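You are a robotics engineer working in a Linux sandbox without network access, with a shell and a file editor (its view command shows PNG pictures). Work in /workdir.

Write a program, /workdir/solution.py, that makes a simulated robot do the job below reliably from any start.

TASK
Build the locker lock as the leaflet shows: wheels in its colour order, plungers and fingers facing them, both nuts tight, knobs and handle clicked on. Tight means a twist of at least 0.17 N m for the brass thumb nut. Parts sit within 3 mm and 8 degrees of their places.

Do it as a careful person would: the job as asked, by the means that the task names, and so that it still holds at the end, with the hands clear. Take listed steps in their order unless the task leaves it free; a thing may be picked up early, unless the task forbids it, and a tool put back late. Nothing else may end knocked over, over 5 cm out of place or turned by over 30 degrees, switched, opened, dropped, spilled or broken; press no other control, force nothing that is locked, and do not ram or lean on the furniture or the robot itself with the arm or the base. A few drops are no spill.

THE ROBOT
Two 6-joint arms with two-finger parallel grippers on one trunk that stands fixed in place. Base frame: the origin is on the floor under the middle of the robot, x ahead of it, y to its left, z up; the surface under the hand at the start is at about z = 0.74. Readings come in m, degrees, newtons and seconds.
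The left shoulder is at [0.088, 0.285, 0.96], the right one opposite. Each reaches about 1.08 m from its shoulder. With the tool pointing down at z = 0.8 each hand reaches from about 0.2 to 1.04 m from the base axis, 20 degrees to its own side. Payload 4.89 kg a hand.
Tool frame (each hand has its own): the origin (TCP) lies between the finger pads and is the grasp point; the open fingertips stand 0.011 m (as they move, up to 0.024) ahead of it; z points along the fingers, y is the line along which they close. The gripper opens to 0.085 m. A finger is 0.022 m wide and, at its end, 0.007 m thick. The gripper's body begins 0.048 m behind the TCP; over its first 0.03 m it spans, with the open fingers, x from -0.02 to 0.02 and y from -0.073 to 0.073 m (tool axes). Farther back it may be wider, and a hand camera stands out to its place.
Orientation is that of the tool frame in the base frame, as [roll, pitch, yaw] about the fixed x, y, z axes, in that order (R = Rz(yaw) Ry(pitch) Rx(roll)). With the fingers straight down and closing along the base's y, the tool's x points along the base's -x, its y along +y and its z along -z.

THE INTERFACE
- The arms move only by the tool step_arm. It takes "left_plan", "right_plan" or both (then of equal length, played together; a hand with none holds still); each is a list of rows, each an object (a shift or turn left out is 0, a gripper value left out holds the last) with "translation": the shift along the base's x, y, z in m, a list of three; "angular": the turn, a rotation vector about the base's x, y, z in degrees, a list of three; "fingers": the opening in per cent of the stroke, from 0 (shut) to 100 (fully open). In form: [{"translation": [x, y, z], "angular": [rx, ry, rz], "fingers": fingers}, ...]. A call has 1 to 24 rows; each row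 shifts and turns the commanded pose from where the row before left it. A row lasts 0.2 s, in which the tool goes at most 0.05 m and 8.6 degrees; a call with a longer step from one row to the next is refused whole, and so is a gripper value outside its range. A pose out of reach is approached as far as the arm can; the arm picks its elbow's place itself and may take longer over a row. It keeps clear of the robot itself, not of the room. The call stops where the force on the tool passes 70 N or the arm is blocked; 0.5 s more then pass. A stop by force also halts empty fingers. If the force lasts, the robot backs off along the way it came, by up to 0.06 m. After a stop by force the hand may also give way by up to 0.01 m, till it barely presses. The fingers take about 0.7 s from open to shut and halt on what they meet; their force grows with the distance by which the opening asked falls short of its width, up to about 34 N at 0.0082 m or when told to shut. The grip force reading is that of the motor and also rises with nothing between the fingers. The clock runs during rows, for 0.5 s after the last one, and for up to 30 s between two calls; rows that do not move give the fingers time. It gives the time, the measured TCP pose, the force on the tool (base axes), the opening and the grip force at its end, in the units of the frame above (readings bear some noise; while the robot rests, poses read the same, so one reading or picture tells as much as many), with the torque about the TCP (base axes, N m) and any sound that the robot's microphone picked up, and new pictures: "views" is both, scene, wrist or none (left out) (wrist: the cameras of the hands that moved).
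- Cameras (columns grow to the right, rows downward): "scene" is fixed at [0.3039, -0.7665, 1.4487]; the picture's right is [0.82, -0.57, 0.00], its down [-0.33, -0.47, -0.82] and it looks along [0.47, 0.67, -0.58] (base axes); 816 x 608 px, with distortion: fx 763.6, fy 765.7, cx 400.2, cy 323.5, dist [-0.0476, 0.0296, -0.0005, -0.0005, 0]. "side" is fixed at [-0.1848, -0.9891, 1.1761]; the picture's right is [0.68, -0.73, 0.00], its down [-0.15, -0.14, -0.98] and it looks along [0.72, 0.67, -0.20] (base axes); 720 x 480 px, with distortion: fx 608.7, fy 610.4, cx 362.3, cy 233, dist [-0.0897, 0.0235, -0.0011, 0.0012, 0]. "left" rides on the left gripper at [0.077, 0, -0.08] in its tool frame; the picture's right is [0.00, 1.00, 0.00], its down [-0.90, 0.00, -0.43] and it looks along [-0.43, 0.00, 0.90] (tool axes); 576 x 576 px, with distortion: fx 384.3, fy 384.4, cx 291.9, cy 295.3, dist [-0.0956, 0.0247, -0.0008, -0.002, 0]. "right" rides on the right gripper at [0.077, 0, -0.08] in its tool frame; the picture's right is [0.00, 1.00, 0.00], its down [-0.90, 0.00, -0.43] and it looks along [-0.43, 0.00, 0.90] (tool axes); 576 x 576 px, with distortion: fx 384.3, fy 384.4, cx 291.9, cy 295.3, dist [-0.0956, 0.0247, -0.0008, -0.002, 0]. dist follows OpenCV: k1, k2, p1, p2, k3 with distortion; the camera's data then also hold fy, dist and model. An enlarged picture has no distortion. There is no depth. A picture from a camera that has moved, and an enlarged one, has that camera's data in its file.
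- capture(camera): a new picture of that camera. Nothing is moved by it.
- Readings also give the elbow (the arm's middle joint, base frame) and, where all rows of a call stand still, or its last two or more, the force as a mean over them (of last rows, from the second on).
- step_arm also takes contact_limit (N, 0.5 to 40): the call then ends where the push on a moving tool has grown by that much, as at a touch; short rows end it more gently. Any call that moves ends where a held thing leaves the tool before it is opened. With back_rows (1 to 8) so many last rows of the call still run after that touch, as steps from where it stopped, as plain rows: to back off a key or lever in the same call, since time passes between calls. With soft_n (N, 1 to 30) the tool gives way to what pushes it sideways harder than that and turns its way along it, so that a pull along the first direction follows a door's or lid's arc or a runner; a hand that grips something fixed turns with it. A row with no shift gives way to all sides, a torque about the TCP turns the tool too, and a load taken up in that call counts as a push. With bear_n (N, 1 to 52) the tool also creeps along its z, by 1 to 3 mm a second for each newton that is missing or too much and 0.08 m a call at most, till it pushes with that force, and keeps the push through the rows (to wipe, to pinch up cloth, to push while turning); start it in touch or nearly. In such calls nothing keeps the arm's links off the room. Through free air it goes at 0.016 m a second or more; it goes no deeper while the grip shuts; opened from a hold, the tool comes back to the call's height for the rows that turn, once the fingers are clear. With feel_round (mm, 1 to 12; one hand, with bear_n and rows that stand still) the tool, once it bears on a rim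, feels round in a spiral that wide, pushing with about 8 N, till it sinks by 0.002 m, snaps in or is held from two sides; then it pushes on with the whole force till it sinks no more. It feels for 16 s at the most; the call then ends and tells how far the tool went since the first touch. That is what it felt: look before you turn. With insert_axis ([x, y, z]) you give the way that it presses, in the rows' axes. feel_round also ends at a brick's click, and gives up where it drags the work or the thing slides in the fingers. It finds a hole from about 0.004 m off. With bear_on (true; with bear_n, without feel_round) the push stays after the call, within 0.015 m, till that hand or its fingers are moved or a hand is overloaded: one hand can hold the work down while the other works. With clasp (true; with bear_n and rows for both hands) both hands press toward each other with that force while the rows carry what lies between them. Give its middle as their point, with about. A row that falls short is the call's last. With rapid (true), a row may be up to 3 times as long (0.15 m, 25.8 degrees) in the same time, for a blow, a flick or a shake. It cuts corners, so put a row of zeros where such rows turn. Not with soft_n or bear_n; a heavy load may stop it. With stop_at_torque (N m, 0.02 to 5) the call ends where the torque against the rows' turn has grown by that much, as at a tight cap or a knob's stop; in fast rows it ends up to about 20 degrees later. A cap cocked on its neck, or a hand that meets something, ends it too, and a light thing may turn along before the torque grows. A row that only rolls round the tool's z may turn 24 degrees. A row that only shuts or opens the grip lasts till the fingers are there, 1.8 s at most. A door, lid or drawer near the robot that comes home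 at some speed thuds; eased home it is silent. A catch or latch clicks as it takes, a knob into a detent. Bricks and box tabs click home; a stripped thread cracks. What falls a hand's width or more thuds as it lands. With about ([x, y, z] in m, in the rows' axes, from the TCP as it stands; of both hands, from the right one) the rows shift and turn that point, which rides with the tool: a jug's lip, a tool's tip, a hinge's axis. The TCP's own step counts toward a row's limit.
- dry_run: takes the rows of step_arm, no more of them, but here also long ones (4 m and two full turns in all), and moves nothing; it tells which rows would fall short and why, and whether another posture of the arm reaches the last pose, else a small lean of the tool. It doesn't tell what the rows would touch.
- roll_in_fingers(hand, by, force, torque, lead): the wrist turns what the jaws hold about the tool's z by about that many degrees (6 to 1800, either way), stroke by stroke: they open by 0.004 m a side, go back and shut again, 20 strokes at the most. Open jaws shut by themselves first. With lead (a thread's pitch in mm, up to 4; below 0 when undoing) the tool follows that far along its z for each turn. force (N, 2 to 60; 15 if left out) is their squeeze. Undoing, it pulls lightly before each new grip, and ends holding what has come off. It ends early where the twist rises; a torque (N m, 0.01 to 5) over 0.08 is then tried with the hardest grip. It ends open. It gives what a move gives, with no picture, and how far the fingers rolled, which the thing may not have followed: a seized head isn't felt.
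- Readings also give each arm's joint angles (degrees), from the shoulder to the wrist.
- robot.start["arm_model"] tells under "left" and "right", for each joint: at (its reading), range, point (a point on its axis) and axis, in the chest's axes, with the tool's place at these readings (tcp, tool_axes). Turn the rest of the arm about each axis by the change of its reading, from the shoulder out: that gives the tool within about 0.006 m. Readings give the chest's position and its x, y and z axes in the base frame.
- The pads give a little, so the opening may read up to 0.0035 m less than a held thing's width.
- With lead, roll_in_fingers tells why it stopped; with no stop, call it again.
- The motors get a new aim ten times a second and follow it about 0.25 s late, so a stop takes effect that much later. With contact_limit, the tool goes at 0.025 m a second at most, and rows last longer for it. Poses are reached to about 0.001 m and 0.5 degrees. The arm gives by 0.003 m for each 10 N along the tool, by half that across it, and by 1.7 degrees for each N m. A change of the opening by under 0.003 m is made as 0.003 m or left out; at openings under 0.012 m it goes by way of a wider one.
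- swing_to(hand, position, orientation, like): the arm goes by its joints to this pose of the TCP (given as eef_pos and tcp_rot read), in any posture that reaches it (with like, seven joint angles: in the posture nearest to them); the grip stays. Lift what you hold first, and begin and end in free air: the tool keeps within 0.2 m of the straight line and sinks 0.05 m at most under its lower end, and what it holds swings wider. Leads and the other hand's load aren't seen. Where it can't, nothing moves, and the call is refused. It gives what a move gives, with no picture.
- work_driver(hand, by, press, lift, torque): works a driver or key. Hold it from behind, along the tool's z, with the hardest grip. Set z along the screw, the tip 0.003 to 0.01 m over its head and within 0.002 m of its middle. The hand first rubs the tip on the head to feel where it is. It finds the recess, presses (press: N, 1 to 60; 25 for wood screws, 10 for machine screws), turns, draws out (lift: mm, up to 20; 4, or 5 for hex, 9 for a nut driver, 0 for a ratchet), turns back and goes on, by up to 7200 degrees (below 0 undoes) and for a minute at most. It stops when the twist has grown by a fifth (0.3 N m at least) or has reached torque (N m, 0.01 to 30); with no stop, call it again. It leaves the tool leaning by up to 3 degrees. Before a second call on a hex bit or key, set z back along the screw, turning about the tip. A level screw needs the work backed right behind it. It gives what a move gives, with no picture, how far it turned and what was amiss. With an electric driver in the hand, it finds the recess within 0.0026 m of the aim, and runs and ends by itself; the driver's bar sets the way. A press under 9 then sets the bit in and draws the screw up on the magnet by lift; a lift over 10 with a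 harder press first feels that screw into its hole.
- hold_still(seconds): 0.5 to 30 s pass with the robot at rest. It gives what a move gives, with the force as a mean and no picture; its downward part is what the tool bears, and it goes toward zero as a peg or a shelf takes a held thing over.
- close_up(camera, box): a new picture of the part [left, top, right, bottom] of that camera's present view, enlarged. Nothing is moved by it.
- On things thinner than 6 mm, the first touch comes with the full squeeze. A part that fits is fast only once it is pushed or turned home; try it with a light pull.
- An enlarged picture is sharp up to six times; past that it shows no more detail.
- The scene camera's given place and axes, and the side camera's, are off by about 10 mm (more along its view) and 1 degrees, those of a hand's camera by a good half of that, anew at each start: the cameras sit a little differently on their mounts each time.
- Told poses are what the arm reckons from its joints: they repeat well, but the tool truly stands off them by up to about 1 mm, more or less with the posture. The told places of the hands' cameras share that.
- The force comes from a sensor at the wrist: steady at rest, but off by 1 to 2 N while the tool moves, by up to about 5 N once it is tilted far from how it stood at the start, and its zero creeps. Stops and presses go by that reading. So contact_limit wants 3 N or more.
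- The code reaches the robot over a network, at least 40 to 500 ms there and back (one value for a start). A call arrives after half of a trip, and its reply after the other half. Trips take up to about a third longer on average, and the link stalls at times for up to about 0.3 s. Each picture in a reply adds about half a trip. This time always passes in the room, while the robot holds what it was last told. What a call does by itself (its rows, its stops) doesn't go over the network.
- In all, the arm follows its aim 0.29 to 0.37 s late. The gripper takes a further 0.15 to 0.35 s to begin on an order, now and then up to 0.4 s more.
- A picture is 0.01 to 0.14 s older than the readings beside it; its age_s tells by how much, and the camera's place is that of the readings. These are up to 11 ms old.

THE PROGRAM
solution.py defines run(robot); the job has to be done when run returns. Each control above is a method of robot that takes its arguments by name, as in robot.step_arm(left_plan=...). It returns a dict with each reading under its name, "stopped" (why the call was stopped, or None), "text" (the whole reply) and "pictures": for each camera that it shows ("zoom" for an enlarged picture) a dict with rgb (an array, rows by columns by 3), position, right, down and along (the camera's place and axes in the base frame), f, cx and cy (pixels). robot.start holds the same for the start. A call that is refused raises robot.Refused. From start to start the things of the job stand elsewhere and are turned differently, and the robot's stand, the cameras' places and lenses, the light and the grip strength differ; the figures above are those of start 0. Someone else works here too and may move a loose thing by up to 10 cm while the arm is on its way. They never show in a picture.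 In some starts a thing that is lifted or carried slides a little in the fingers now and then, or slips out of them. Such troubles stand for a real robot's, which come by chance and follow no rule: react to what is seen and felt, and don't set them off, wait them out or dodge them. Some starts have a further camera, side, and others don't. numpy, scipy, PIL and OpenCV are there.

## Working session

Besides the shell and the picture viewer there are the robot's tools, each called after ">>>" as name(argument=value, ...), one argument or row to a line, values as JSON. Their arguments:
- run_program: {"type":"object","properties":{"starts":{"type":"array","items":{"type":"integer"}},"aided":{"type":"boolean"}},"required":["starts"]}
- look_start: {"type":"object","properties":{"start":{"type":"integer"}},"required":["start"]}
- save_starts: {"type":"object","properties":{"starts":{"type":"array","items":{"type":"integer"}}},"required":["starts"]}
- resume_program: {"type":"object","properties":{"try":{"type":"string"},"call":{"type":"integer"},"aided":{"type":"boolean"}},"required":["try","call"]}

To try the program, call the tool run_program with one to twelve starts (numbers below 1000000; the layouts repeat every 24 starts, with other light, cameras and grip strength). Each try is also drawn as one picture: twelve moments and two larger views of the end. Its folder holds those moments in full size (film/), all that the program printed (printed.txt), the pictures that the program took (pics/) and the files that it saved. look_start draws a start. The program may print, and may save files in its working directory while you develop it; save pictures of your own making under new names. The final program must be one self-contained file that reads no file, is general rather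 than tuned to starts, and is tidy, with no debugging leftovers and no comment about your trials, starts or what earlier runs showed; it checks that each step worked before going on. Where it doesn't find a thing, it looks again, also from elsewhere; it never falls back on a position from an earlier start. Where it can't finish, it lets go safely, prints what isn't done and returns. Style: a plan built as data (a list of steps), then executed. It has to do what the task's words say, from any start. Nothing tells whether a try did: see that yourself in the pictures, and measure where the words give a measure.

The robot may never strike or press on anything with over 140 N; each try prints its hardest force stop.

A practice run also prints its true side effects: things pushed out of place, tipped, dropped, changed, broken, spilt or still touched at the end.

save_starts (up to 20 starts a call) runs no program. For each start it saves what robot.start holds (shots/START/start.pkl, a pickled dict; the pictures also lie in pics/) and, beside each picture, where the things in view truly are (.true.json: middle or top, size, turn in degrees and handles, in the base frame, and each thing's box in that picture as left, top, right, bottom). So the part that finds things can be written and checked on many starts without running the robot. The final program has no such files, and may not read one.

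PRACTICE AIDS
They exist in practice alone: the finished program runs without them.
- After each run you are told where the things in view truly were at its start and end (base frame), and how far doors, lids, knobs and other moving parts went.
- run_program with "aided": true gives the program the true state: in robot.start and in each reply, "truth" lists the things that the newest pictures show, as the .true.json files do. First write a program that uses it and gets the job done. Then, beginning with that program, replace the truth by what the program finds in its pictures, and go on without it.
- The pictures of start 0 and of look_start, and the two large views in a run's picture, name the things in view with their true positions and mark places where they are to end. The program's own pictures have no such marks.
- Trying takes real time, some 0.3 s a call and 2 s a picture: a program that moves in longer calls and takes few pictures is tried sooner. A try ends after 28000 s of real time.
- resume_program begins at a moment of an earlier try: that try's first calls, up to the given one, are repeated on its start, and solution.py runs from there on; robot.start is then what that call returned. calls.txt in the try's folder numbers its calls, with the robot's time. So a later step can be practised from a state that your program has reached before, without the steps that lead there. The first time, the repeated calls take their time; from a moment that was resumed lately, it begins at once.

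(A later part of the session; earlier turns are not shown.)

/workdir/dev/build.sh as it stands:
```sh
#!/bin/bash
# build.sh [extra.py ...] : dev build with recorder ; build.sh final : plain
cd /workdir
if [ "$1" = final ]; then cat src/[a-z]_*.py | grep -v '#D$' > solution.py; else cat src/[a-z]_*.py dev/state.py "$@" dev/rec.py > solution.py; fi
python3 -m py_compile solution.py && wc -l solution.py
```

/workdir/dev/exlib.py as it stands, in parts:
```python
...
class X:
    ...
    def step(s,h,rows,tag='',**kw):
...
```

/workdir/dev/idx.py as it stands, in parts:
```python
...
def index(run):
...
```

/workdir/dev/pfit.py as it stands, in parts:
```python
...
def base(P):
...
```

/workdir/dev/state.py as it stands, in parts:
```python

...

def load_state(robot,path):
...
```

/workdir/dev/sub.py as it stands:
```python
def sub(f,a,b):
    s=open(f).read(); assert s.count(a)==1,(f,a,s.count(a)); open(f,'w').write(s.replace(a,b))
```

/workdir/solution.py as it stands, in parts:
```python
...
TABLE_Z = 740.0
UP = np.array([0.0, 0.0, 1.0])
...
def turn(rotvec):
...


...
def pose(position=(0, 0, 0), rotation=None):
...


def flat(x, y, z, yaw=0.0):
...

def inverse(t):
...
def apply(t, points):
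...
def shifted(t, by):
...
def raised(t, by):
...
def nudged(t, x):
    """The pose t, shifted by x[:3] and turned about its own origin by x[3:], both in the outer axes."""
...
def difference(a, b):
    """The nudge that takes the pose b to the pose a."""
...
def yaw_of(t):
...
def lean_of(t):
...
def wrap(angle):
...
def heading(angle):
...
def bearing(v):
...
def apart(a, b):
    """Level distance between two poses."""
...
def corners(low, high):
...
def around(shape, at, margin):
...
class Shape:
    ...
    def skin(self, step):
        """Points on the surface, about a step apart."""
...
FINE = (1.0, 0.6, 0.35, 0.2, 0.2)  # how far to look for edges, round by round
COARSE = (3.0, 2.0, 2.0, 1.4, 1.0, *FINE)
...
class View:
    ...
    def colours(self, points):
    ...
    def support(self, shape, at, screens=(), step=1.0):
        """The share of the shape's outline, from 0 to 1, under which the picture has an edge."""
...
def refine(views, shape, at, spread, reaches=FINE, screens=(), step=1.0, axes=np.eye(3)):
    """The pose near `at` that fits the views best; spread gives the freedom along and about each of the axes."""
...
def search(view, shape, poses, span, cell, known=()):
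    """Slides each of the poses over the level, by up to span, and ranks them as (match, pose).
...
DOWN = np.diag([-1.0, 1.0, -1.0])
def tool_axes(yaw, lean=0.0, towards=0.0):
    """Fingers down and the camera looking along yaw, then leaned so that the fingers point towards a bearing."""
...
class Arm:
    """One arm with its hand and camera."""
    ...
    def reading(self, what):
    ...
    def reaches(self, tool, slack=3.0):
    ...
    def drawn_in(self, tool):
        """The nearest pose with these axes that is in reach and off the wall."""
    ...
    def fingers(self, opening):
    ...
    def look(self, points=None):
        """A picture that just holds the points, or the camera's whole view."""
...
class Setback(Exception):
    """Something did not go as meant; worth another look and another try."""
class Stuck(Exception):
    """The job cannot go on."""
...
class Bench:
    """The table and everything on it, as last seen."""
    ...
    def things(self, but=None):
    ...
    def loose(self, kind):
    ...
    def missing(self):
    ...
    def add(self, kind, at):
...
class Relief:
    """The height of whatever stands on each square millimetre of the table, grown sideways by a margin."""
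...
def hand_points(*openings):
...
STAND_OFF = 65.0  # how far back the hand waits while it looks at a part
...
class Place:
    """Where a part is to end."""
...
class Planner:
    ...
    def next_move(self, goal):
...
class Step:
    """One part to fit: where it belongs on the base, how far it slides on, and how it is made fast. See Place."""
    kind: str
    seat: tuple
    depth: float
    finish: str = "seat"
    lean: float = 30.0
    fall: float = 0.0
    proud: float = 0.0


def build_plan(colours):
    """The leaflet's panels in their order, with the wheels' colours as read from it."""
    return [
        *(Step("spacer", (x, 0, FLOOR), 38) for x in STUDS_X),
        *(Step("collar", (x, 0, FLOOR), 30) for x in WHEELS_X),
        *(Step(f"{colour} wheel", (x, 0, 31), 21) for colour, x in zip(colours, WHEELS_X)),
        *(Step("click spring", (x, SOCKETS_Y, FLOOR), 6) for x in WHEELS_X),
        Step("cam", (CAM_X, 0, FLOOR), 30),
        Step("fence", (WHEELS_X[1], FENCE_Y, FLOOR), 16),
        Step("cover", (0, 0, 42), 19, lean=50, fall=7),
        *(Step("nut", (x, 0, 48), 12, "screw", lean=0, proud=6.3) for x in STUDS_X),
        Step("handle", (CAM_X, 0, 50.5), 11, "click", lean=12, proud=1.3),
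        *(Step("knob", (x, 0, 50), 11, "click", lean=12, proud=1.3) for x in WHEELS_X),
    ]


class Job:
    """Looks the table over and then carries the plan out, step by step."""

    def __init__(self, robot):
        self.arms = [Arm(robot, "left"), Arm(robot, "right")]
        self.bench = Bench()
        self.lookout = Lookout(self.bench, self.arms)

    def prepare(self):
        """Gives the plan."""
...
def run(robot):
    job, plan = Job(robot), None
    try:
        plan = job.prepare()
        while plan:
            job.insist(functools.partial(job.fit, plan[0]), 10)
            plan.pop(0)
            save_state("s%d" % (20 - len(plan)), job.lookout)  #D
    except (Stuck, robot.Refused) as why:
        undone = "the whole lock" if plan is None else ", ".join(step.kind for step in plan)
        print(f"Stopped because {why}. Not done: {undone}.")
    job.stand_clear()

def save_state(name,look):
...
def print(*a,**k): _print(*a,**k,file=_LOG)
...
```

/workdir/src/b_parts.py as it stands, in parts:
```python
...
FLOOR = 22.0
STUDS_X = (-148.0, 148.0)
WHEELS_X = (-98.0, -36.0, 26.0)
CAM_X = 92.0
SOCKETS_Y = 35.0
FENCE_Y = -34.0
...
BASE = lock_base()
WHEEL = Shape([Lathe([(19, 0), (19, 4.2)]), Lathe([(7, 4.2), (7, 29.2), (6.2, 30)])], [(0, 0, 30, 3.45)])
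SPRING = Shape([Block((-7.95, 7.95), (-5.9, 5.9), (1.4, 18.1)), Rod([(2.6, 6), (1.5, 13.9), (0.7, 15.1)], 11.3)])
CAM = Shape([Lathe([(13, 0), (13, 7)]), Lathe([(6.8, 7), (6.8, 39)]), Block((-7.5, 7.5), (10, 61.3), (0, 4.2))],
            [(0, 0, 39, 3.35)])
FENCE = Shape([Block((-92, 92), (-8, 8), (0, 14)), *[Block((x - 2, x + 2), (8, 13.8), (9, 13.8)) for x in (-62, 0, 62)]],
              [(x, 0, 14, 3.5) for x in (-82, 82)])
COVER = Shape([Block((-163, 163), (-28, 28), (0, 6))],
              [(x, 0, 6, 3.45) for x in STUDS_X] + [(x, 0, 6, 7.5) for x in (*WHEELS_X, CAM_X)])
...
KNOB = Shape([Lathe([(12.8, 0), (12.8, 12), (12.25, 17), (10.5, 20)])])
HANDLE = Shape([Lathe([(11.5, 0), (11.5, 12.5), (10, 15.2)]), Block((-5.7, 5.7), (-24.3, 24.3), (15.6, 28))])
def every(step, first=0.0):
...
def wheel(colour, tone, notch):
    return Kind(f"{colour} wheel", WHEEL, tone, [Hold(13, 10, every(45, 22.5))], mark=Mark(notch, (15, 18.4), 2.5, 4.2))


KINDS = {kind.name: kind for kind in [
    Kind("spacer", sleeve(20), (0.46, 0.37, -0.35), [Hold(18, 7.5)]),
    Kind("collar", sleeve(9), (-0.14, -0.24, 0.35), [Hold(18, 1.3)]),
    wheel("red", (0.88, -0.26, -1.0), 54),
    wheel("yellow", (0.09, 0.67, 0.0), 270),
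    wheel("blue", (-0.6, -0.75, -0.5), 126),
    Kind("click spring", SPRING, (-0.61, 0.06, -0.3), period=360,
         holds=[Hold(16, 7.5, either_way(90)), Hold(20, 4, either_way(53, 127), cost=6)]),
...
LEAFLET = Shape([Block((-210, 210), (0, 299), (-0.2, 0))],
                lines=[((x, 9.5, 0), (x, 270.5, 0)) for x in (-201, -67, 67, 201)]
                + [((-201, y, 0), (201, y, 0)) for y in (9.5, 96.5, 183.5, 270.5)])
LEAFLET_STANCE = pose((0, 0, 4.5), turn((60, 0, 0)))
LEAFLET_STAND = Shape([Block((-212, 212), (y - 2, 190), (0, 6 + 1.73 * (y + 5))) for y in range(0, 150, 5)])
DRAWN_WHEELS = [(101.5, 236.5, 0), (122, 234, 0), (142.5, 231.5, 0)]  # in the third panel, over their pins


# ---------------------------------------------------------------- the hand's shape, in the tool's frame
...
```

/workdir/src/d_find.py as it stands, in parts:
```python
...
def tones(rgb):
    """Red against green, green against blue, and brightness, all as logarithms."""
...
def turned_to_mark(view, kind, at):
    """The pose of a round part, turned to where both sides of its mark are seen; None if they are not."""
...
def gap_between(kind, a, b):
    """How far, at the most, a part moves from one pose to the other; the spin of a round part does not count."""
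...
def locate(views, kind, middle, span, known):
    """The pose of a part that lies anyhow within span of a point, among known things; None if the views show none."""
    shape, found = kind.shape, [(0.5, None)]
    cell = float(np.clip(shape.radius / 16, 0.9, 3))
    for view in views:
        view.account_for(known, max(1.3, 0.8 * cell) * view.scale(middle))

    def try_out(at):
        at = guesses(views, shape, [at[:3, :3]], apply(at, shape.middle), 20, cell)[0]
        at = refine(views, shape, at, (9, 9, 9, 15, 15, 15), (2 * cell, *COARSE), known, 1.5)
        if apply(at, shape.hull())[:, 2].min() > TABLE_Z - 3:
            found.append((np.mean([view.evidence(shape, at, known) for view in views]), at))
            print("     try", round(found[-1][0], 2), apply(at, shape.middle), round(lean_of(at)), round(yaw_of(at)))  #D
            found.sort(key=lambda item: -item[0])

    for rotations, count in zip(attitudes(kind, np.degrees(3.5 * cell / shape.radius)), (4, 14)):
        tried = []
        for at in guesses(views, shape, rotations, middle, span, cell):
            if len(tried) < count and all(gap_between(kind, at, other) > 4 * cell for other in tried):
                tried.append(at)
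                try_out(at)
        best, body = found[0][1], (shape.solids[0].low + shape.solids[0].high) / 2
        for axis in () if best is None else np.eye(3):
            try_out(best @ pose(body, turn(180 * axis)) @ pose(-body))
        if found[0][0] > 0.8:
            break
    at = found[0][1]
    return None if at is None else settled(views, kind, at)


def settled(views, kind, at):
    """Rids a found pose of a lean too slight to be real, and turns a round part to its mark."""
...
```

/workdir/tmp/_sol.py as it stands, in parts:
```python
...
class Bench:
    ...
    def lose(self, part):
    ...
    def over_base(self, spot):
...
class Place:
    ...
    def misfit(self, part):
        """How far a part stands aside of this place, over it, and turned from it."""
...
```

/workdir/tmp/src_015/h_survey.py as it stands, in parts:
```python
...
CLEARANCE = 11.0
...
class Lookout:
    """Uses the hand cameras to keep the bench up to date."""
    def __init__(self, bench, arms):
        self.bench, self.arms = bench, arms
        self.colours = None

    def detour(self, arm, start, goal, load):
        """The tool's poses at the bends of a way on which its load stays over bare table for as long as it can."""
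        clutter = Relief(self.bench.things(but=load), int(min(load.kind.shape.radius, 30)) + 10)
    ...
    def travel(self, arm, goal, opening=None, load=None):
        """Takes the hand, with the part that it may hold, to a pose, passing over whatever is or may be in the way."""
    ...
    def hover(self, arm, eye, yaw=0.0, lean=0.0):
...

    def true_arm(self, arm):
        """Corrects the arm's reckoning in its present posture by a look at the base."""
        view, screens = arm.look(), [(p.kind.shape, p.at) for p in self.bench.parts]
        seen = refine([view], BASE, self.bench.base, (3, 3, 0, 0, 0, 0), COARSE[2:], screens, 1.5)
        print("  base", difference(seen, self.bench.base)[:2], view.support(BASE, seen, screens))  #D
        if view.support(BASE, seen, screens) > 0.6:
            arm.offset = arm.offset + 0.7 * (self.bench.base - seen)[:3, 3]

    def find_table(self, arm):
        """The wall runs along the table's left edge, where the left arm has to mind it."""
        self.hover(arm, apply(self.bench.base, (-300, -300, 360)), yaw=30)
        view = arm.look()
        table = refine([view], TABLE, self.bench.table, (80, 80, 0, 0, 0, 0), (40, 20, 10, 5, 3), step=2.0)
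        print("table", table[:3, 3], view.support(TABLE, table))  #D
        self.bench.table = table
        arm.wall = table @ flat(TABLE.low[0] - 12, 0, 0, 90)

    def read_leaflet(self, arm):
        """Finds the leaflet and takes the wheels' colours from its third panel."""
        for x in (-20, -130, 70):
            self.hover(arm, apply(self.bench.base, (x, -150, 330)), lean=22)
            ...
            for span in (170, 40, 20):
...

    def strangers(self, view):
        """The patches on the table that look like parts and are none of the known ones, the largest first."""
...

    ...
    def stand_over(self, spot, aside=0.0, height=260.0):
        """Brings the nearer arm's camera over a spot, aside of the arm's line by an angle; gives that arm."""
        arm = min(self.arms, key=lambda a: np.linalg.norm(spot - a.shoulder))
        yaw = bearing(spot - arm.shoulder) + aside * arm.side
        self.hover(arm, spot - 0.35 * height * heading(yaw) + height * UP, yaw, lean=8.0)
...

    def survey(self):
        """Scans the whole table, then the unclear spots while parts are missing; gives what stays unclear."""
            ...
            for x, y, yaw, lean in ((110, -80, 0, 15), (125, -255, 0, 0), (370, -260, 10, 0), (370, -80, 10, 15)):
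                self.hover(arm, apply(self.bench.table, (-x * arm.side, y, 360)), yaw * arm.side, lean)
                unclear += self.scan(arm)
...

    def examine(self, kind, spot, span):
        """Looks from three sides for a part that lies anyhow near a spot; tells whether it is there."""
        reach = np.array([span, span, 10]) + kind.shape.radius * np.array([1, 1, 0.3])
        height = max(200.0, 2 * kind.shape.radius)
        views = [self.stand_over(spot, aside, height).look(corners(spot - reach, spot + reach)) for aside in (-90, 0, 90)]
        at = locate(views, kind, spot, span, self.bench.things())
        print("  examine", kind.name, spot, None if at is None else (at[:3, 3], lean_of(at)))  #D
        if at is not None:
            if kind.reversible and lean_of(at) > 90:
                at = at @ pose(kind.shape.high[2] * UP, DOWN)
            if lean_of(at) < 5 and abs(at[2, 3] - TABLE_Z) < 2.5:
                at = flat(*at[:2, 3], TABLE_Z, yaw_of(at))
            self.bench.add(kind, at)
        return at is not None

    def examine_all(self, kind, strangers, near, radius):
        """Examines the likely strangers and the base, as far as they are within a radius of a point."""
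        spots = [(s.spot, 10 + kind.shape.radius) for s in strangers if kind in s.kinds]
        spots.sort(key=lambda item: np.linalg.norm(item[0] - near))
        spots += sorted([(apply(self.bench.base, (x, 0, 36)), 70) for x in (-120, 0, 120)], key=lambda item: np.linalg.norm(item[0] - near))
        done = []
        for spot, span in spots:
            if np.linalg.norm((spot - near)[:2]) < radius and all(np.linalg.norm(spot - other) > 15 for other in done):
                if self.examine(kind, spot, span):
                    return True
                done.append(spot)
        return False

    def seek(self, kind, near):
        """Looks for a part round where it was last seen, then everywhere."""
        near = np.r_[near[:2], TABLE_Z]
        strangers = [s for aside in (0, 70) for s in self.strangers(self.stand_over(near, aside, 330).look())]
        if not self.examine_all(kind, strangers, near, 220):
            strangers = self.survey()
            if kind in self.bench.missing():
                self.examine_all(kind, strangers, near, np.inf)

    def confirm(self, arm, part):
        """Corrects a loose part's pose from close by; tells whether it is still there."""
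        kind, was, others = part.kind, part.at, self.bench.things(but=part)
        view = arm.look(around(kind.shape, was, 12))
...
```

```bash
cd /workdir && export OMP_NUM_THREADS=1 && python3 - <<'E'
import sys,re; sys.path.insert(0,'dev')
from sub import sub
f='src/h_survey.py'
s=open(f).read()
def cut(s,a,b,new):
    i=s.index(a); j=s.index(b,i); return s[:i]+new+s[j:]
s=cut(s,"    def true_arm(","    def find_table(",'''    def true_arm(self, arm, part=None):
        """Corrects the arm's reckoning in its present posture by a look at a fitted part, or else at the base."""
        shape, at = (part.kind.shape, part.at) if part else (BASE, self.bench.base)
        view = arm.look(around(shape, at, 0) if part else None)
        screens = [(p.kind.shape, p.at) for p in self.bench.parts if p is not part]
        seen = refine([view], shape, at, (3, 3, 0, 0, 0, 0), COARSE[2:], screens, 0.7 if part else 1.5)
        print("  hub" if part else "  base", difference(seen, at)[:2], view.support(shape, seen, screens))  #D
        if view.support(shape, seen, screens) > 0.6:
            arm.offset = arm.offset + 0.85 * (at - seen)[:3, 3]

''')
s=cut(s,"    def read_leaflet(","    def strangers(",'''    def find_leaflet(self, arm):
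        for x in (-20, -130, 70):
            self.hover(arm, apply(self.bench.base, (x, -150, 330)), lean=22)
            view, at = arm.look(), self.bench.base @ flat(0, 230, 0) @ LEAFLET_STANCE
            for span in (170, 40, 20):
                at = search(view, LEAFLET, [nudged(at, (0, 0, 0, 0, 0, a)) for a in range(-8, 9, 2)], span, 3.0)[0][1]
            at = refine([view], LEAFLET, at, (20, 20, 0, 0, 0, 5), (10, 6, 4, 4, 3, 2, 2, 1.5, 1), step=2.0)
            print("leaflet", at[:3, 3], view.support(LEAFLET, at))  #D
            if view.support(LEAFLET, at) > 0.5:
                self.bench.fixtures[LEAFLET_STAND] = at @ inverse(LEAFLET_STANCE)
                yield at

    def read_leaflet(self, arm):
        """Takes the wheels' colours from the leaflet's third panel."""
        for at in self.find_leaflet(arm):
            self.hover(arm, apply(self.bench.base, (0, -130, 330)), lean=44)
            at = refine([arm.look()], LEAFLET, at, (6, 6, 0, 0, 0, 1), (4, 3, 2, 1.5, 1), step=2.0)
            drawn = apply(at, np.array(DRAWN_WHEELS)[:, None] + corners((-3.5, -1, 0), (3.5, 1, 0)))
            seen = np.median(tones(arm.look(drawn.reshape(-1, 3)).colours(drawn)), axis=1)[:, :2]
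            print(seen.ravel())  #D
            for order in itertools.permutations(DRAWN_TONES):
                cast = seen - [DRAWN_TONES[colour] for colour in order]
                if np.linalg.norm(cast - cast.mean(0), axis=1).max() < 0.33:
                    self.colours = order
                    return
        raise Stuck("the leaflet cannot be read")

''')
s=cut(s,"    def examine(","    def confirm(",'''    def examine(self, kind, spot, span):
        """Looks from three sides for a part that lies anyhow near a spot, and again if it is off the middle."""
        height = max(210.0, 2 * kind.shape.radius)
        for _ in range(2):
            reach = np.array([span, span, 10]) + kind.shape.radius * np.array([1, 1, 0.3])
            views = [self.stand_over(spot, aside, height).look(corners(spot - reach, spot + reach)) for aside in (-90, 0, 90)]
            evidence, at = locate(views, kind, spot, span, self.bench.things())
            middle = apply(at, kind.shape.middle)
            print("  examine", kind.name, spot, round(span), evidence, middle, lean_of(at), yaw_of(at))  #D
            if evidence < 0.42:
                break
            if evidence > 0.55 and np.linalg.norm((middle - spot)[:2]) < 20:
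                self.bench.add(kind, at)
                break
            spot, span = middle, 18

    def examine_all(self, kind, strangers, near, radius):
        """Examines the likely strangers and the base, as far as they are within a radius of a point, till the part is found."""
        along = np.clip(apply(inverse(self.bench.base), near)[0], -135, 135) + np.arange(-270, 271, 90)
        stretches = [(apply(self.bench.base, (x, 0, 36)), 58) for x in along if abs(x) < 200]
        done = []
        for spots in ([(s.spot, 10 + kind.shape.radius) for s in strangers if kind in s.kinds], stretches):
            for spot, span in sorted(spots, key=lambda item: np.linalg.norm(item[0] - near)):
                fresh = all(np.linalg.norm(spot - other) > 15 for other in done)
                if fresh and kind in self.bench.missing() and np.linalg.norm((spot - near)[:2]) < radius:
                    self.examine(kind, spot, span)
                    done.append(spot)

    def seek(self, kind):
        """Looks for a missing part round where it was last seen, then everywhere, and then again from other sides."""
        near = np.r_[self.bench.last_seen.get(kind, self.bench.base[:, 3])[:2], TABLE_Z]
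        for self.swerve in (0, 25, -25):
            strangers = [s for aside in (0, 70) for s in self.strangers(self.stand_over(near, aside, 330).look())]
            self.examine_all(kind, strangers, near, 220)
            if kind in self.bench.missing():
                self.examine_all(kind, self.survey(), near, np.inf)
            if kind not in self.bench.missing():
                return
        raise Stuck(f"a {kind.name} is nowhere to be found")

    def review(self, parts):
        """Looks at fitted parts from two sides; one that is not true to its place counts as loose or lost again."""
        views = {part: [] for part in parts}
        for arm in sorted(self.arms, key=lambda a: -apart(a.tool, a.rest)):
            self.hover(arm, apply(self.bench.base, (-10 - 60 * arm.side, -70, 300)))
            self.true_arm(arm)
            for part in parts:
                views[part].append(arm.look(around(part.kind.shape, part.at, 8)))
        for part, pair in views.items():
            kind, others = part.kind, self.bench.things(but=part)
            seen = refine(pair, kind.shape, part.at, (2, 2, 2, 0, 0, 3 * bool(kind.period)), COARSE[2:], others)
            marked = [turned_to_mark(view, kind, seen) for view in pair if kind.mark]
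            spins = [wrap(yaw_of(at) - yaw_of(seen)) for at in marked if at is not None]
            seen = seen @ flat(0, 0, 0, min(spins, key=abs, default=0))
            off = difference(seen, part.at)
            print("  review", kind.name, off, np.round(spins), [round(v.support(kind.shape, seen, others), 2) for v in pair])  #D
            if max(view.support(kind.shape, seen, others) for view in pair) < 0.45:
                self.bench.lose(part)
            elif np.linalg.norm(off[:3]) > 2.4 or abs(off[5]) > 4.5:
                part.at, part.fitted = seen, False

''')
open(f,'w').write(s)
sub(f,'''        self.colours = None

    def detour''','''        self.colours = None
        self.swerve = 0  # how far the cameras are turned from their usual bearings

    def detour''')
sub(f,"yaw = bearing(spot - arm.shoulder) + aside * arm.side","yaw = bearing(spot - arm.shoulder) + aside * arm.side + self.swerve")
sub(f,"(-x * arm.side, y, 360)), yaw * arm.side, lean)","(-x * arm.side, y, 360)), yaw * arm.side + self.swerve, lean)")
sub('src/b_parts.py','''# in the third panel, over their pins
''','''# in the third panel, over their pins
DRAWN_TONES = {"red": (0.97, 0.02), "yellow": (0.27, 0.86), "blue": (-0.36, -0.39)}
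''')
f='src/d_find.py'
sub(f,'''    """The pose of a part that lies anyhow within span of a point, among known things; None if the views show none."""
    shape, found = kind.shape, [(0.5, None)]''','''    """(evidence, pose) for the likeliest way in which a part lies within span of a point, among known things."""
    shape, found = kind.shape, [(0.0, pose(middle))]''')
sub(f,"for axis in () if best is None else np.eye(3):","for axis in np.eye(3):")
sub(f,'''    at = found[0][1]
    return None if at is None else settled(views, kind, at)''','''    return found[0][0], settled(views, kind, found[0][1])''')
E
cat > src/i_work.py <<'E'


# ---------------------------------------------------------------- moving one part

NUT_TORQUE = 0.26  # N m; 0.17 counts as tight
THREAD_LEAD = 1.0
# Where a part that catches is tried, one after the other: along x, along y, and how far its rim is turned.
PECKS = [(0, 0, 0), (0, 0, 0), (0, 0.9, 0), (0, 0, 1.3), (0, 0, -1.3), (0, -0.9, 0), (0.9, 0, 0), (-0.9, 0, 0),
         (0, 0, 3), (0, 0, -3), *(1.8 * heading(every(60, 30)))]


class Handling:
    """One move of one part, from the last look at it till the hand is clear again."""

    def __init__(self, lookout, move):
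        self.lookout, self.bench = lookout, lookout.bench
        self.arm, self.part, self.grasp, self.place = move.arm, move.part, move.grasp, move.place
        self.kind, self.shape = move.part.kind, move.part.kind.shape
        self.grip = inverse(move.grasp.come)  # the part's pose in the tool's frame
        self.support = np.inf  # how well the picture bore that pose out, once it has been measured
        self.on_level = (1.5, 1.5, 0, 0, 0, 3 if self.kind.period else 0)
        self.in_sight = True  # whether the part is known to be where the bench has it

    def tool_for(self, at, over=0.0):
        return raised(at, over) @ inverse(self.grip)

    def height(self):
        """How far the part still is over its place."""
        return (self.arm.tool @ self.grip - self.place.at)[2, 3]

    def holding(self):
        return not self.in_sight and self.arm.opening > 2.5 and self.arm.reading("finger_force") > 10

    def run(self):
        """Makes the move. Come what may, the hand ends empty and clear, and a part that is not in sight counts as lost."""
        try:
            self.approach()
            origin = Place(self.part.at, fall=10)
            self.take()
            try:
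                self.deliver()
            except Setback:
                if self.holding() and apart(self.part.at, origin.at) > 5:
                    self.place = origin
                    self.deliver()
                raise
        finally:
            if not self.in_sight:
                self.withdraw()
                self.bench.lose(self.part)

    def approach(self):
        arm, part, was = self.arm, self.part, self.part.at
        self.lookout.travel(arm, arm.drawn_in(self.tool_for(was) @ pose(-STAND_OFF * UP)), opening=self.grasp.opening)
        self.in_sight = self.lookout.confirm(arm, part)
        if not self.in_sight or apart(part.at, was) > 5 or np.linalg.norm(difference(part.at, was)[3:]) > 10:
            raise Setback(f"the {self.kind.name} is not as it was last seen")

    def take(self):
        """Grips the part and, while it still stands on a known level, measures how it sits in the fingers."""
        arm, part, tool = self.arm, self.part, self.tool_for(self.part.at)
        self.in_sight = False
        if not arm.move(tool @ pose(-40 * UP), tool @ pose(-2 * UP), tool, pace=5, idle=2, contact_limit=6):
            if np.linalg.norm((arm.tool - tool)[:3, 3]) > 1.5:
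                raise Setback(f"the fingers met something on their way to the {self.kind.name}")
            arm.move(raised(arm.tool, 0.8))
        arm.fingers(0)
        if abs(arm.opening - self.grasp.width) > 5 or not self.holding():
            raise Setback(f"the fingers shut to {arm.opening:.0f} mm on the {self.kind.name}")
        self.grip = inverse(self.grasp.held)
        if lean_of(tool @ self.grip) < 0.1 and not self.grasp.rough:
            view = arm.look(around(self.shape, tool @ self.grip, 4))
            aside = view.tool[:3, 1] * (1, 1, 0)
            centred = shifted(tool @ self.grip, aside * (aside @ ((view.tool - tool) @ self.grip)[:3, 3]))
            at = refine([view], self.shape, centred, self.on_level)
            marked = turned_to_mark(view, self.kind, at) if self.kind.mark else None
            part.at = marked if marked is not None and abs(difference(marked, at)[5]) < 12 else at
            self.grip, self.support = inverse(view.tool) @ part.at, max(view.support(self.shape, at), 0.7)
            print("  taken", arm.opening, view.support(self.shape, part.at), difference(part.at, centred), marked is not None)  #D

    def deliver(self):
        aside, over, spin = self.place.misfit(self.part)
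        turnable = not self.kind.period or abs(spin) * self.shape.radius < 400
        if self.place.finish and aside < 4 and over < self.place.depth - 2 and turnable:
            spins = np.linspace(spin, 0, int(abs(spin) / 8) + 2)[1:]
            self.arm.move(*(self.tool_for(self.place.at @ flat(0, 0, over + 0.3, a)) for a in spins), contact_limit=10)
        else:
            self.carry()
        if not self.lower():
            self.carry()
            if not self.lower(tolerance=3):
                raise Setback(f"the {self.kind.name} does not go down to its place")
        if self.place.finish == "screw":
            self.screw()
        elif self.place.finish == "click":
            self.click()
        self.let_go()
        if self.place.finish:
            self.inspect()
        else:
            self.in_sight = not self.grasp.rough and self.lookout.confirm(self.arm, self.part)

    def has_slid(self):
        """Looks at the part in the fingers; if it sits otherwise than was thought, takes that over and says so."""
        view = self.arm.look(around(self.shape, self.arm.tool @ self.grip, 8))
        was = view.tool @ self.grip
        print("  held", self.arm.opening, self.support, view.support(self.shape, was))  #D
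        if view.support(self.shape, was) > self.support - 0.12:
            return False
        pads = view.tool @ pose(15 * UP)
        axes = np.array([np.cross(view.tool[:3, 1], was[:3, 2]), view.tool[:3, 1], was[:3, 2]])
        spread = (4, 4, 4, 8 * (self.shape is COVER), 8, 8 * bool(self.kind.period))
        fits = [(0.0, was), (0.04, refine([view], self.shape, was, self.on_level, COARSE))]
        for x, z, pitch in itertools.product((-4, 0, 4), (0, 6), (-12, 0, 12)):
            start = pads @ pose((x, 0, z), turn((0, pitch, 0))) @ inverse(pads) @ was
            at = refine([view], self.shape, start, spread, COARSE, axes=axes)
            fits.append((0.08 * (self.support < np.inf) + gap_between(self.kind, at, was) / 300, at))
        at = max(fits, key=lambda item: view.support(self.shape, item[1]) - item[0])[1]
        self.grip, self.support = inverse(view.tool) @ at, view.support(self.shape, at)
        print("  slid", self.support, difference(at, was))  #D
        if self.support < 0.45:
            raise Setback(f"the {self.kind.name} is not seen in the fingers")
        return gap_between(self.kind, at, was) > 1.5

    def carry(self):
        """Lifts the part clear and brings it just over where it starts to slide on."""
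        arm, part, place = self.arm, self.part, self.place
        hubs = [p for p in self.bench.parts if place.finish == "click" and p.fitted and apart(p.at, place.at) < 4]
        sunk = -Relief(self.bench.things(but=part), 3).room(arm.tool @ self.grip, self.shape.skin(4))
        try:
            if not arm.move(arm.drawn_in(raised(arm.aim, max(15, sunk + 4))), pace=5, idle=0, contact_limit=15):
                raise Setback(f"the {self.kind.name} did not come up")
            for _ in range(3):
                part.at = arm.aim @ self.grip
                if place.finish and not arm.reaches(self.tool_for(place.at, place.depth), 0.5):
                    raise Setback(f"the {self.kind.name} cannot be fitted as it is held now")
                over = place.depth + (38 if hubs else CLEARANCE)
                self.lookout.travel(arm, arm.drawn_in(self.tool_for(place.at, over)), load=part)
                if not self.holding():
                    raise Setback(f"the {self.kind.name} slipped out of the fingers")
                if self.grasp.rough or not self.has_slid():
                    break
        finally:
            part.at = arm.tool @ self.grip
        if place.finish:
            self.lookout.true_arm(arm, *hubs)
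        arm.move(*(self.tool_for(place.at, place.depth + gap) for gap in (7, 2)), pace=5, idle=2, contact_limit=7)
        print("  aimed", difference(arm.tool @ self.grip, place.at))  #D

    def lower(self, tolerance=1.5):
        """Lets the part down by touch, trying round about if it catches; tells whether it got to its place."""
        arm, place, opening = self.arm, self.place, round(self.arm.opening)
        room = Relief(self.bench.things(but=self.part), 1).room(self.tool_for(place.at), hand_points(opening, opening + 6))
        rest = place.proud + (np.clip(2 - room, 0, place.fall) if room < 0 else 0)
        pecks = [flat(x, y, 0, np.degrees(rim / self.shape.radius)) for x, y, rim in PECKS if self.kind.period or not rim]
        middle, stalls, lowest = self.grip, 0, self.height()
        while stalls < len(pecks) and self.holding():
            self.grip = middle @ inverse(pecks[stalls])
            if stalls > 1:
                arm.move(raised(arm.tool, 1.5), self.tool_for(place.at, self.height() + 1.5), contact_limit=12)
            arm.move(self.tool_for(place.at, rest - 1), pace=2.5, contact_limit=10 if stalls == 1 else 7)
            print("  lowered", difference(arm.tool @ self.grip, place.at), arm.force, stalls)  #D
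            if self.height() < rest + 1.5 or not place.finish:
                break
            if self.height() < lowest - 1.2:
                middle, stalls = self.grip, 0
            stalls, lowest = stalls + 1, min(lowest, self.height())
        else:
            self.grip = middle
        if not self.holding():
            raise Setback(f"the {self.kind.name} slipped out of the fingers")
        return self.height() < rest + tolerance or not place.finish

    def screw(self):
        """Runs the nut down and tightens it, with the tool on the stud's axis."""
        arm, place = self.arm, self.place
        level = self.height() + (place.at @ self.grasp.held)[2, 3]
        on_axis = pose(np.r_[(arm.tool @ self.grip)[:2, 3], level], tool_axes(yaw_of(arm.tool[:3, :3] @ DOWN)))
        if np.linalg.norm(difference(on_axis, arm.tool)) > 2:
            arm.fingers(self.grasp.opening)
            arm.move(on_axis, pace=2, contact_limit=6)
        for _ in range(5):
            tight = arm.screw(1800, NUT_TORQUE, THREAD_LEAD)
            view = arm.look(around(self.shape, place.at, 10))
            gap = max(np.arange(0, place.proud + 2, 0.5), key=lambda gap: view.support(
                self.shape, refine([view], self.shape, raised(place.at, gap), self.on_level, FINE[3:])) - gap / 100)
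            print("  screwed", tight, gap, self.height())  #D
            if tight and gap < 2.2:
                return
            if tight:
                arm.screw(-200, NUT_TORQUE, -THREAD_LEAD)
        raise Setback("a nut does not run down tight")

    def click(self):
        """Presses the part home till it is heard to snap or withstands a light pull."""
        arm = self.arm
        for push in (24, 32, 40):
            arm.move(raised(arm.tool, -push), pace=2, contact_limit=push)
            heard = arm.reply.get("heard", "")
            print("  pressed", heard, self.height(), arm.force)  #D
            arm.lag = np.zeros(6)
            if "snap" in heard or "click" in heard or not arm.move(raised(arm.tool, 8), pace=1, contact_limit=4):
                return
        raise Setback(f"the {self.kind.name} does not click on")

    def let_go(self):
        arm = self.arm
        arm.move(raised(arm.tool, 0.3), idle=0)
        arm.fingers(max(self.grasp.width + 6, arm.opening, 13))
        self.part.at = self.place.at
        arm.move(arm.aim @ pose(-25 * UP), arm.drawn_in(arm.aim @ pose(-STAND_OFF * UP)), pace=14)

    def inspect(self):
        """Checks that the part sits in its place."""
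        part, others = self.part, self.bench.things(but=self.part)
        view = self.arm.look(around(self.shape, part.at, 10))
        at = refine([view], self.shape, part.at, self.on_level, screens=others)
        print("  left", difference(at, part.at), view.support(self.shape, at, others))  #D
        if view.support(self.shape, at, others) < 0.5 or apart(at, part.at) > 2:
            raise Setback(f"the {self.kind.name} is not where it was left")
        self.in_sight = part.fitted = True

    def withdraw(self):
        """Sets down whatever the hand still holds, right where it is, and backs away."""
        arm = self.arm
        if self.holding():
            arm.move(raised(arm.tool, TABLE_Z + 10 - arm.tool[2, 3]), pace=4, contact_limit=6)
            arm.move(raised(arm.tool, 0.5), idle=0)
            arm.fingers(arm.opening + 10)
        arm.move(arm.drawn_in(arm.tool @ pose(-40 * UP)), pace=10)
E
cat > src/j_steps.py <<'E'


# ---------------------------------------------------------------- the plan

MOST_TRIES = 18


@dataclass
class Fit:
    """One part to fit: where it belongs on the base, how far it slides on, and how it is made fast. See Place."""
    name: str
    seat: tuple
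    depth: float
    finish: str = "seat"
    lean: float = 30.0
    fall: float = 0.0
    proud: float = 0.0
    part: Part = None  # the one that was used
    tries: int = 0
    setbacks: int = 0

    @property
    def done(self):
        return bool(self.part and self.part.fitted)


@dataclass
class Review:
    """A second look at fitted parts, which later steps might have disturbed; it undoes the step of one that is off."""
    name: str
    shapes: tuple
    done: bool = False
    tries: int = 0
    setbacks: int = 0


def build_plan(colours):
    """The leaflet's panels in their order, with the wheels' colours as read from it."""
    return [
        *(Fit("spacer", (x, 0, FLOOR), 38) for x in STUDS_X),
        *(Fit("collar", (x, 0, FLOOR), 30) for x in WHEELS_X),
        *(Fit(f"{colour} wheel", (x, 0, 31), 21) for colour, x in zip(colours, WHEELS_X)),
        *(Fit("click spring", (x, SOCKETS_Y + 0.3, FLOOR), 6) for x in WHEELS_X),
        Fit("cam", (CAM_X, 0, FLOOR), 30),
        Fit("fence", (WHEELS_X[1], FENCE_Y, FLOOR), 16),
        Review("the check of the inner parts", (WHEEL, SPRING, CAM, FENCE)),
        Fit("cover", (0, 0, 42), 19, lean=50, fall=7),
        *(Fit("nut", (x, 0, 48), 12, "screw", lean=0, proud=6.3) for x in STUDS_X),
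        Fit("handle", (CAM_X, 0, 50.5), 11, "click", lean=12, proud=1.3),
        *(Fit("knob", (x, 0, 50), 11, "click", lean=12, proud=1.3) for x in WHEELS_X),
        Review("the check of the knobs and the handle", (HANDLE, KNOB)),
    ]


class Job:
    """Looks the table over and then carries the plan out, step by step."""

    def __init__(self, robot):
        self.arms = [Arm(robot, "left"), Arm(robot, "right")]
        self.bench = Bench()
        self.lookout = Lookout(self.bench, self.arms)
        self.plan = []

    @staticmethod
    def insist(action, *arguments):
        for _ in range(3):
            try:
                return action(*arguments)
            except Setback as setback:
                print("SETBACK", setback)  #D
                why = setback
        raise Stuck(why)

    def prepare(self):
        lookout, (left, right) = self.lookout, self.arms
        for action, arm in ((lookout.find_base, right), (lookout.calibrate, right), (lookout.calibrate, left),
                            (lookout.find_table, left), (lookout.read_leaflet, left)):
            self.insist(action, arm)
        self.plan = build_plan(lookout.colours)
        self.bench.wanted = [KINDS[step.name] for step in self.plan if isinstance(step, Fit)]
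        self.insist(lookout.survey)

    def execute(self):
        """Works on the first step that is not done, till there is none."""
        actions = {Fit: self.fit, Review: self.review}
        while step := next((step for step in self.plan if not step.done), None):
            save_state("s%d" % self.plan.index(step) + "x" * bool(step.tries), self.lookout)  #D
            if step.tries == MOST_TRIES:
                raise Stuck(f"{MOST_TRIES} tries at one step came to nothing")
            step.tries += 1
            try:
                actions[type(step)](step)
            except Setback:
                print("SETBACK", __import__("sys").exc_info()[1])  #D
                step.setbacks += 1

    def fit(self, step):
        """Makes one move towards having a part of the step's kind in its place; one that lies on the base goes first."""
        bench, kind = self.bench, KINDS[step.name]
        goal = Place(bench.base @ pose(step.seat), step.depth, step.lean, step.fall, step.proud, step.finish)
        if kind in bench.missing():
            self.lookout.seek(kind)
        parts = [part for part in bench.loose(kind) if bench.over_base(part.middle)] or bench.loose(kind)
        for part in parts:
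            if step.finish == "seat" and (np.abs(goal.misfit(part)) < (1.8, 1.5, 3)).all():
                step.part, part.at, part.fitted = part, goal.at, True
                return
        moves = [move for part in parts if (move := next_move(bench, self.arms, part, goal, step.setbacks))]
        if not moves:
            bench.lose(parts[0])
            raise (Stuck if step.setbacks > 2 else Setback)(f"no {kind.name} can be gripped")
        move = min(moves, key=lambda m: m.cost + apart(m.part.at, goal.at) / 200)
        print("MOVE", move.part.kind.name, move.arm.name, move.cost, move.place.finish, 180 - lean_of(move.grasp.come), move.grasp.opening, "rough" * move.grasp.rough)  #D
        Handling(self.lookout, move).run()
        step.part = move.part if move.part.fitted else None

    def review(self, step):
        parts = [part for part in self.bench.parts if part.fitted and part.kind.shape in step.shapes]
        self.lookout.review(parts)
        step.done = all(part.fitted for part in parts) or step.tries > 2

    def stand_clear(self):
        for arm in self.arms:
            self.insist(self.lookout.travel, arm, arm.rest)


def run(robot):
    job = Job(robot)
    try:
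        try:
            job.prepare()
            job.execute()
        finally:
            job.stand_clear()
    except (Stuck, robot.Refused) as why:
        undone = [step.name for step in job.plan if not step.done] if job.plan else ["the whole lock"]
        print(f"Stopped because {why}. Not done: {', '.join(undone) or 'taking the hands away'}.")
E
dev/build.sh; python3 -m pyflakes solution.py 2>&1 | head
```

```text
1944 solution.py
python3.13: No module named pyflakes
```

```bash
cd /workdir && python3 - <<'E'
import sys,re; sys.path.insert(0,'dev')
from sub import sub
f='src/j_steps.py'
sub(f,'''        parts = [part for part in bench.loose(kind) if bench.over_base(part.middle)] or bench.loose(kind)
        for part in parts:
            if step.finish == "seat" and (np.abs(goal.misfit(part)) < (1.8, 1.5, 3)).all():
                step.part, part.at, part.fitted = part, goal.at, True
                return
''','''        parts = sorted(bench.loose(kind), key=lambda part: apart(part.at, goal.at))
        parts = [part for part in parts if bench.over_base(part.middle)][:1] or parts
        if step.finish == "seat" and (np.abs(goal.misfit(parts[0])) < (1.8, 1.5, 3)).all():
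            step.part, parts[0].at, parts[0].fitted = parts[0], goal.at, True
            return
''')
sub(f,'''        self.lookout.review(parts)
''','''        self.lookout.review(parts)
        for fit in self.plan:
            if isinstance(fit, Fit) and not fit.done:
                fit.part = None
''')
s=open(f).read().replace('''        for fit in self.plan:
            if isinstance(fit, Fit) and not fit.done:
                fit.part = None''','''        for other in self.plan:
            if isinstance(other, Fit) and not other.done:
                other.part = None''');open(f,'w').write(s)
E
cat > dev/res.sh <<'E'
#!/bin/bash
# res.sh run n "steps python list" [extra.py]: build a resume program from runs/<run>/s<n>.pkl (state BEFORE plan step n)
cd /workdir
f=/workdir/runs/${1/\//_start}/s$2.pkl
cat > tmp/res.py <<PY

def _init(self,robot):
    self.lookout=load_state(robot,'$f'); self.arms=self.lookout.arms; self.bench=self.lookout.bench
def _prep(self):
    plan=build_plan(self.lookout.colours); self.bench.wanted=[KINDS[s.name] for s in plan if isinstance(s,Fit)]
    self.plan=[plan[i] for i in $3]
Job.__init__=_init; Job.prepare=_prep
PY
dev/build.sh tmp/res.py $4; python3 -c "import pickle;print('call',pickle.load(open('$f','rb'))['call'])"
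E
dev/build.sh
```

```text
1947 solution.py
```

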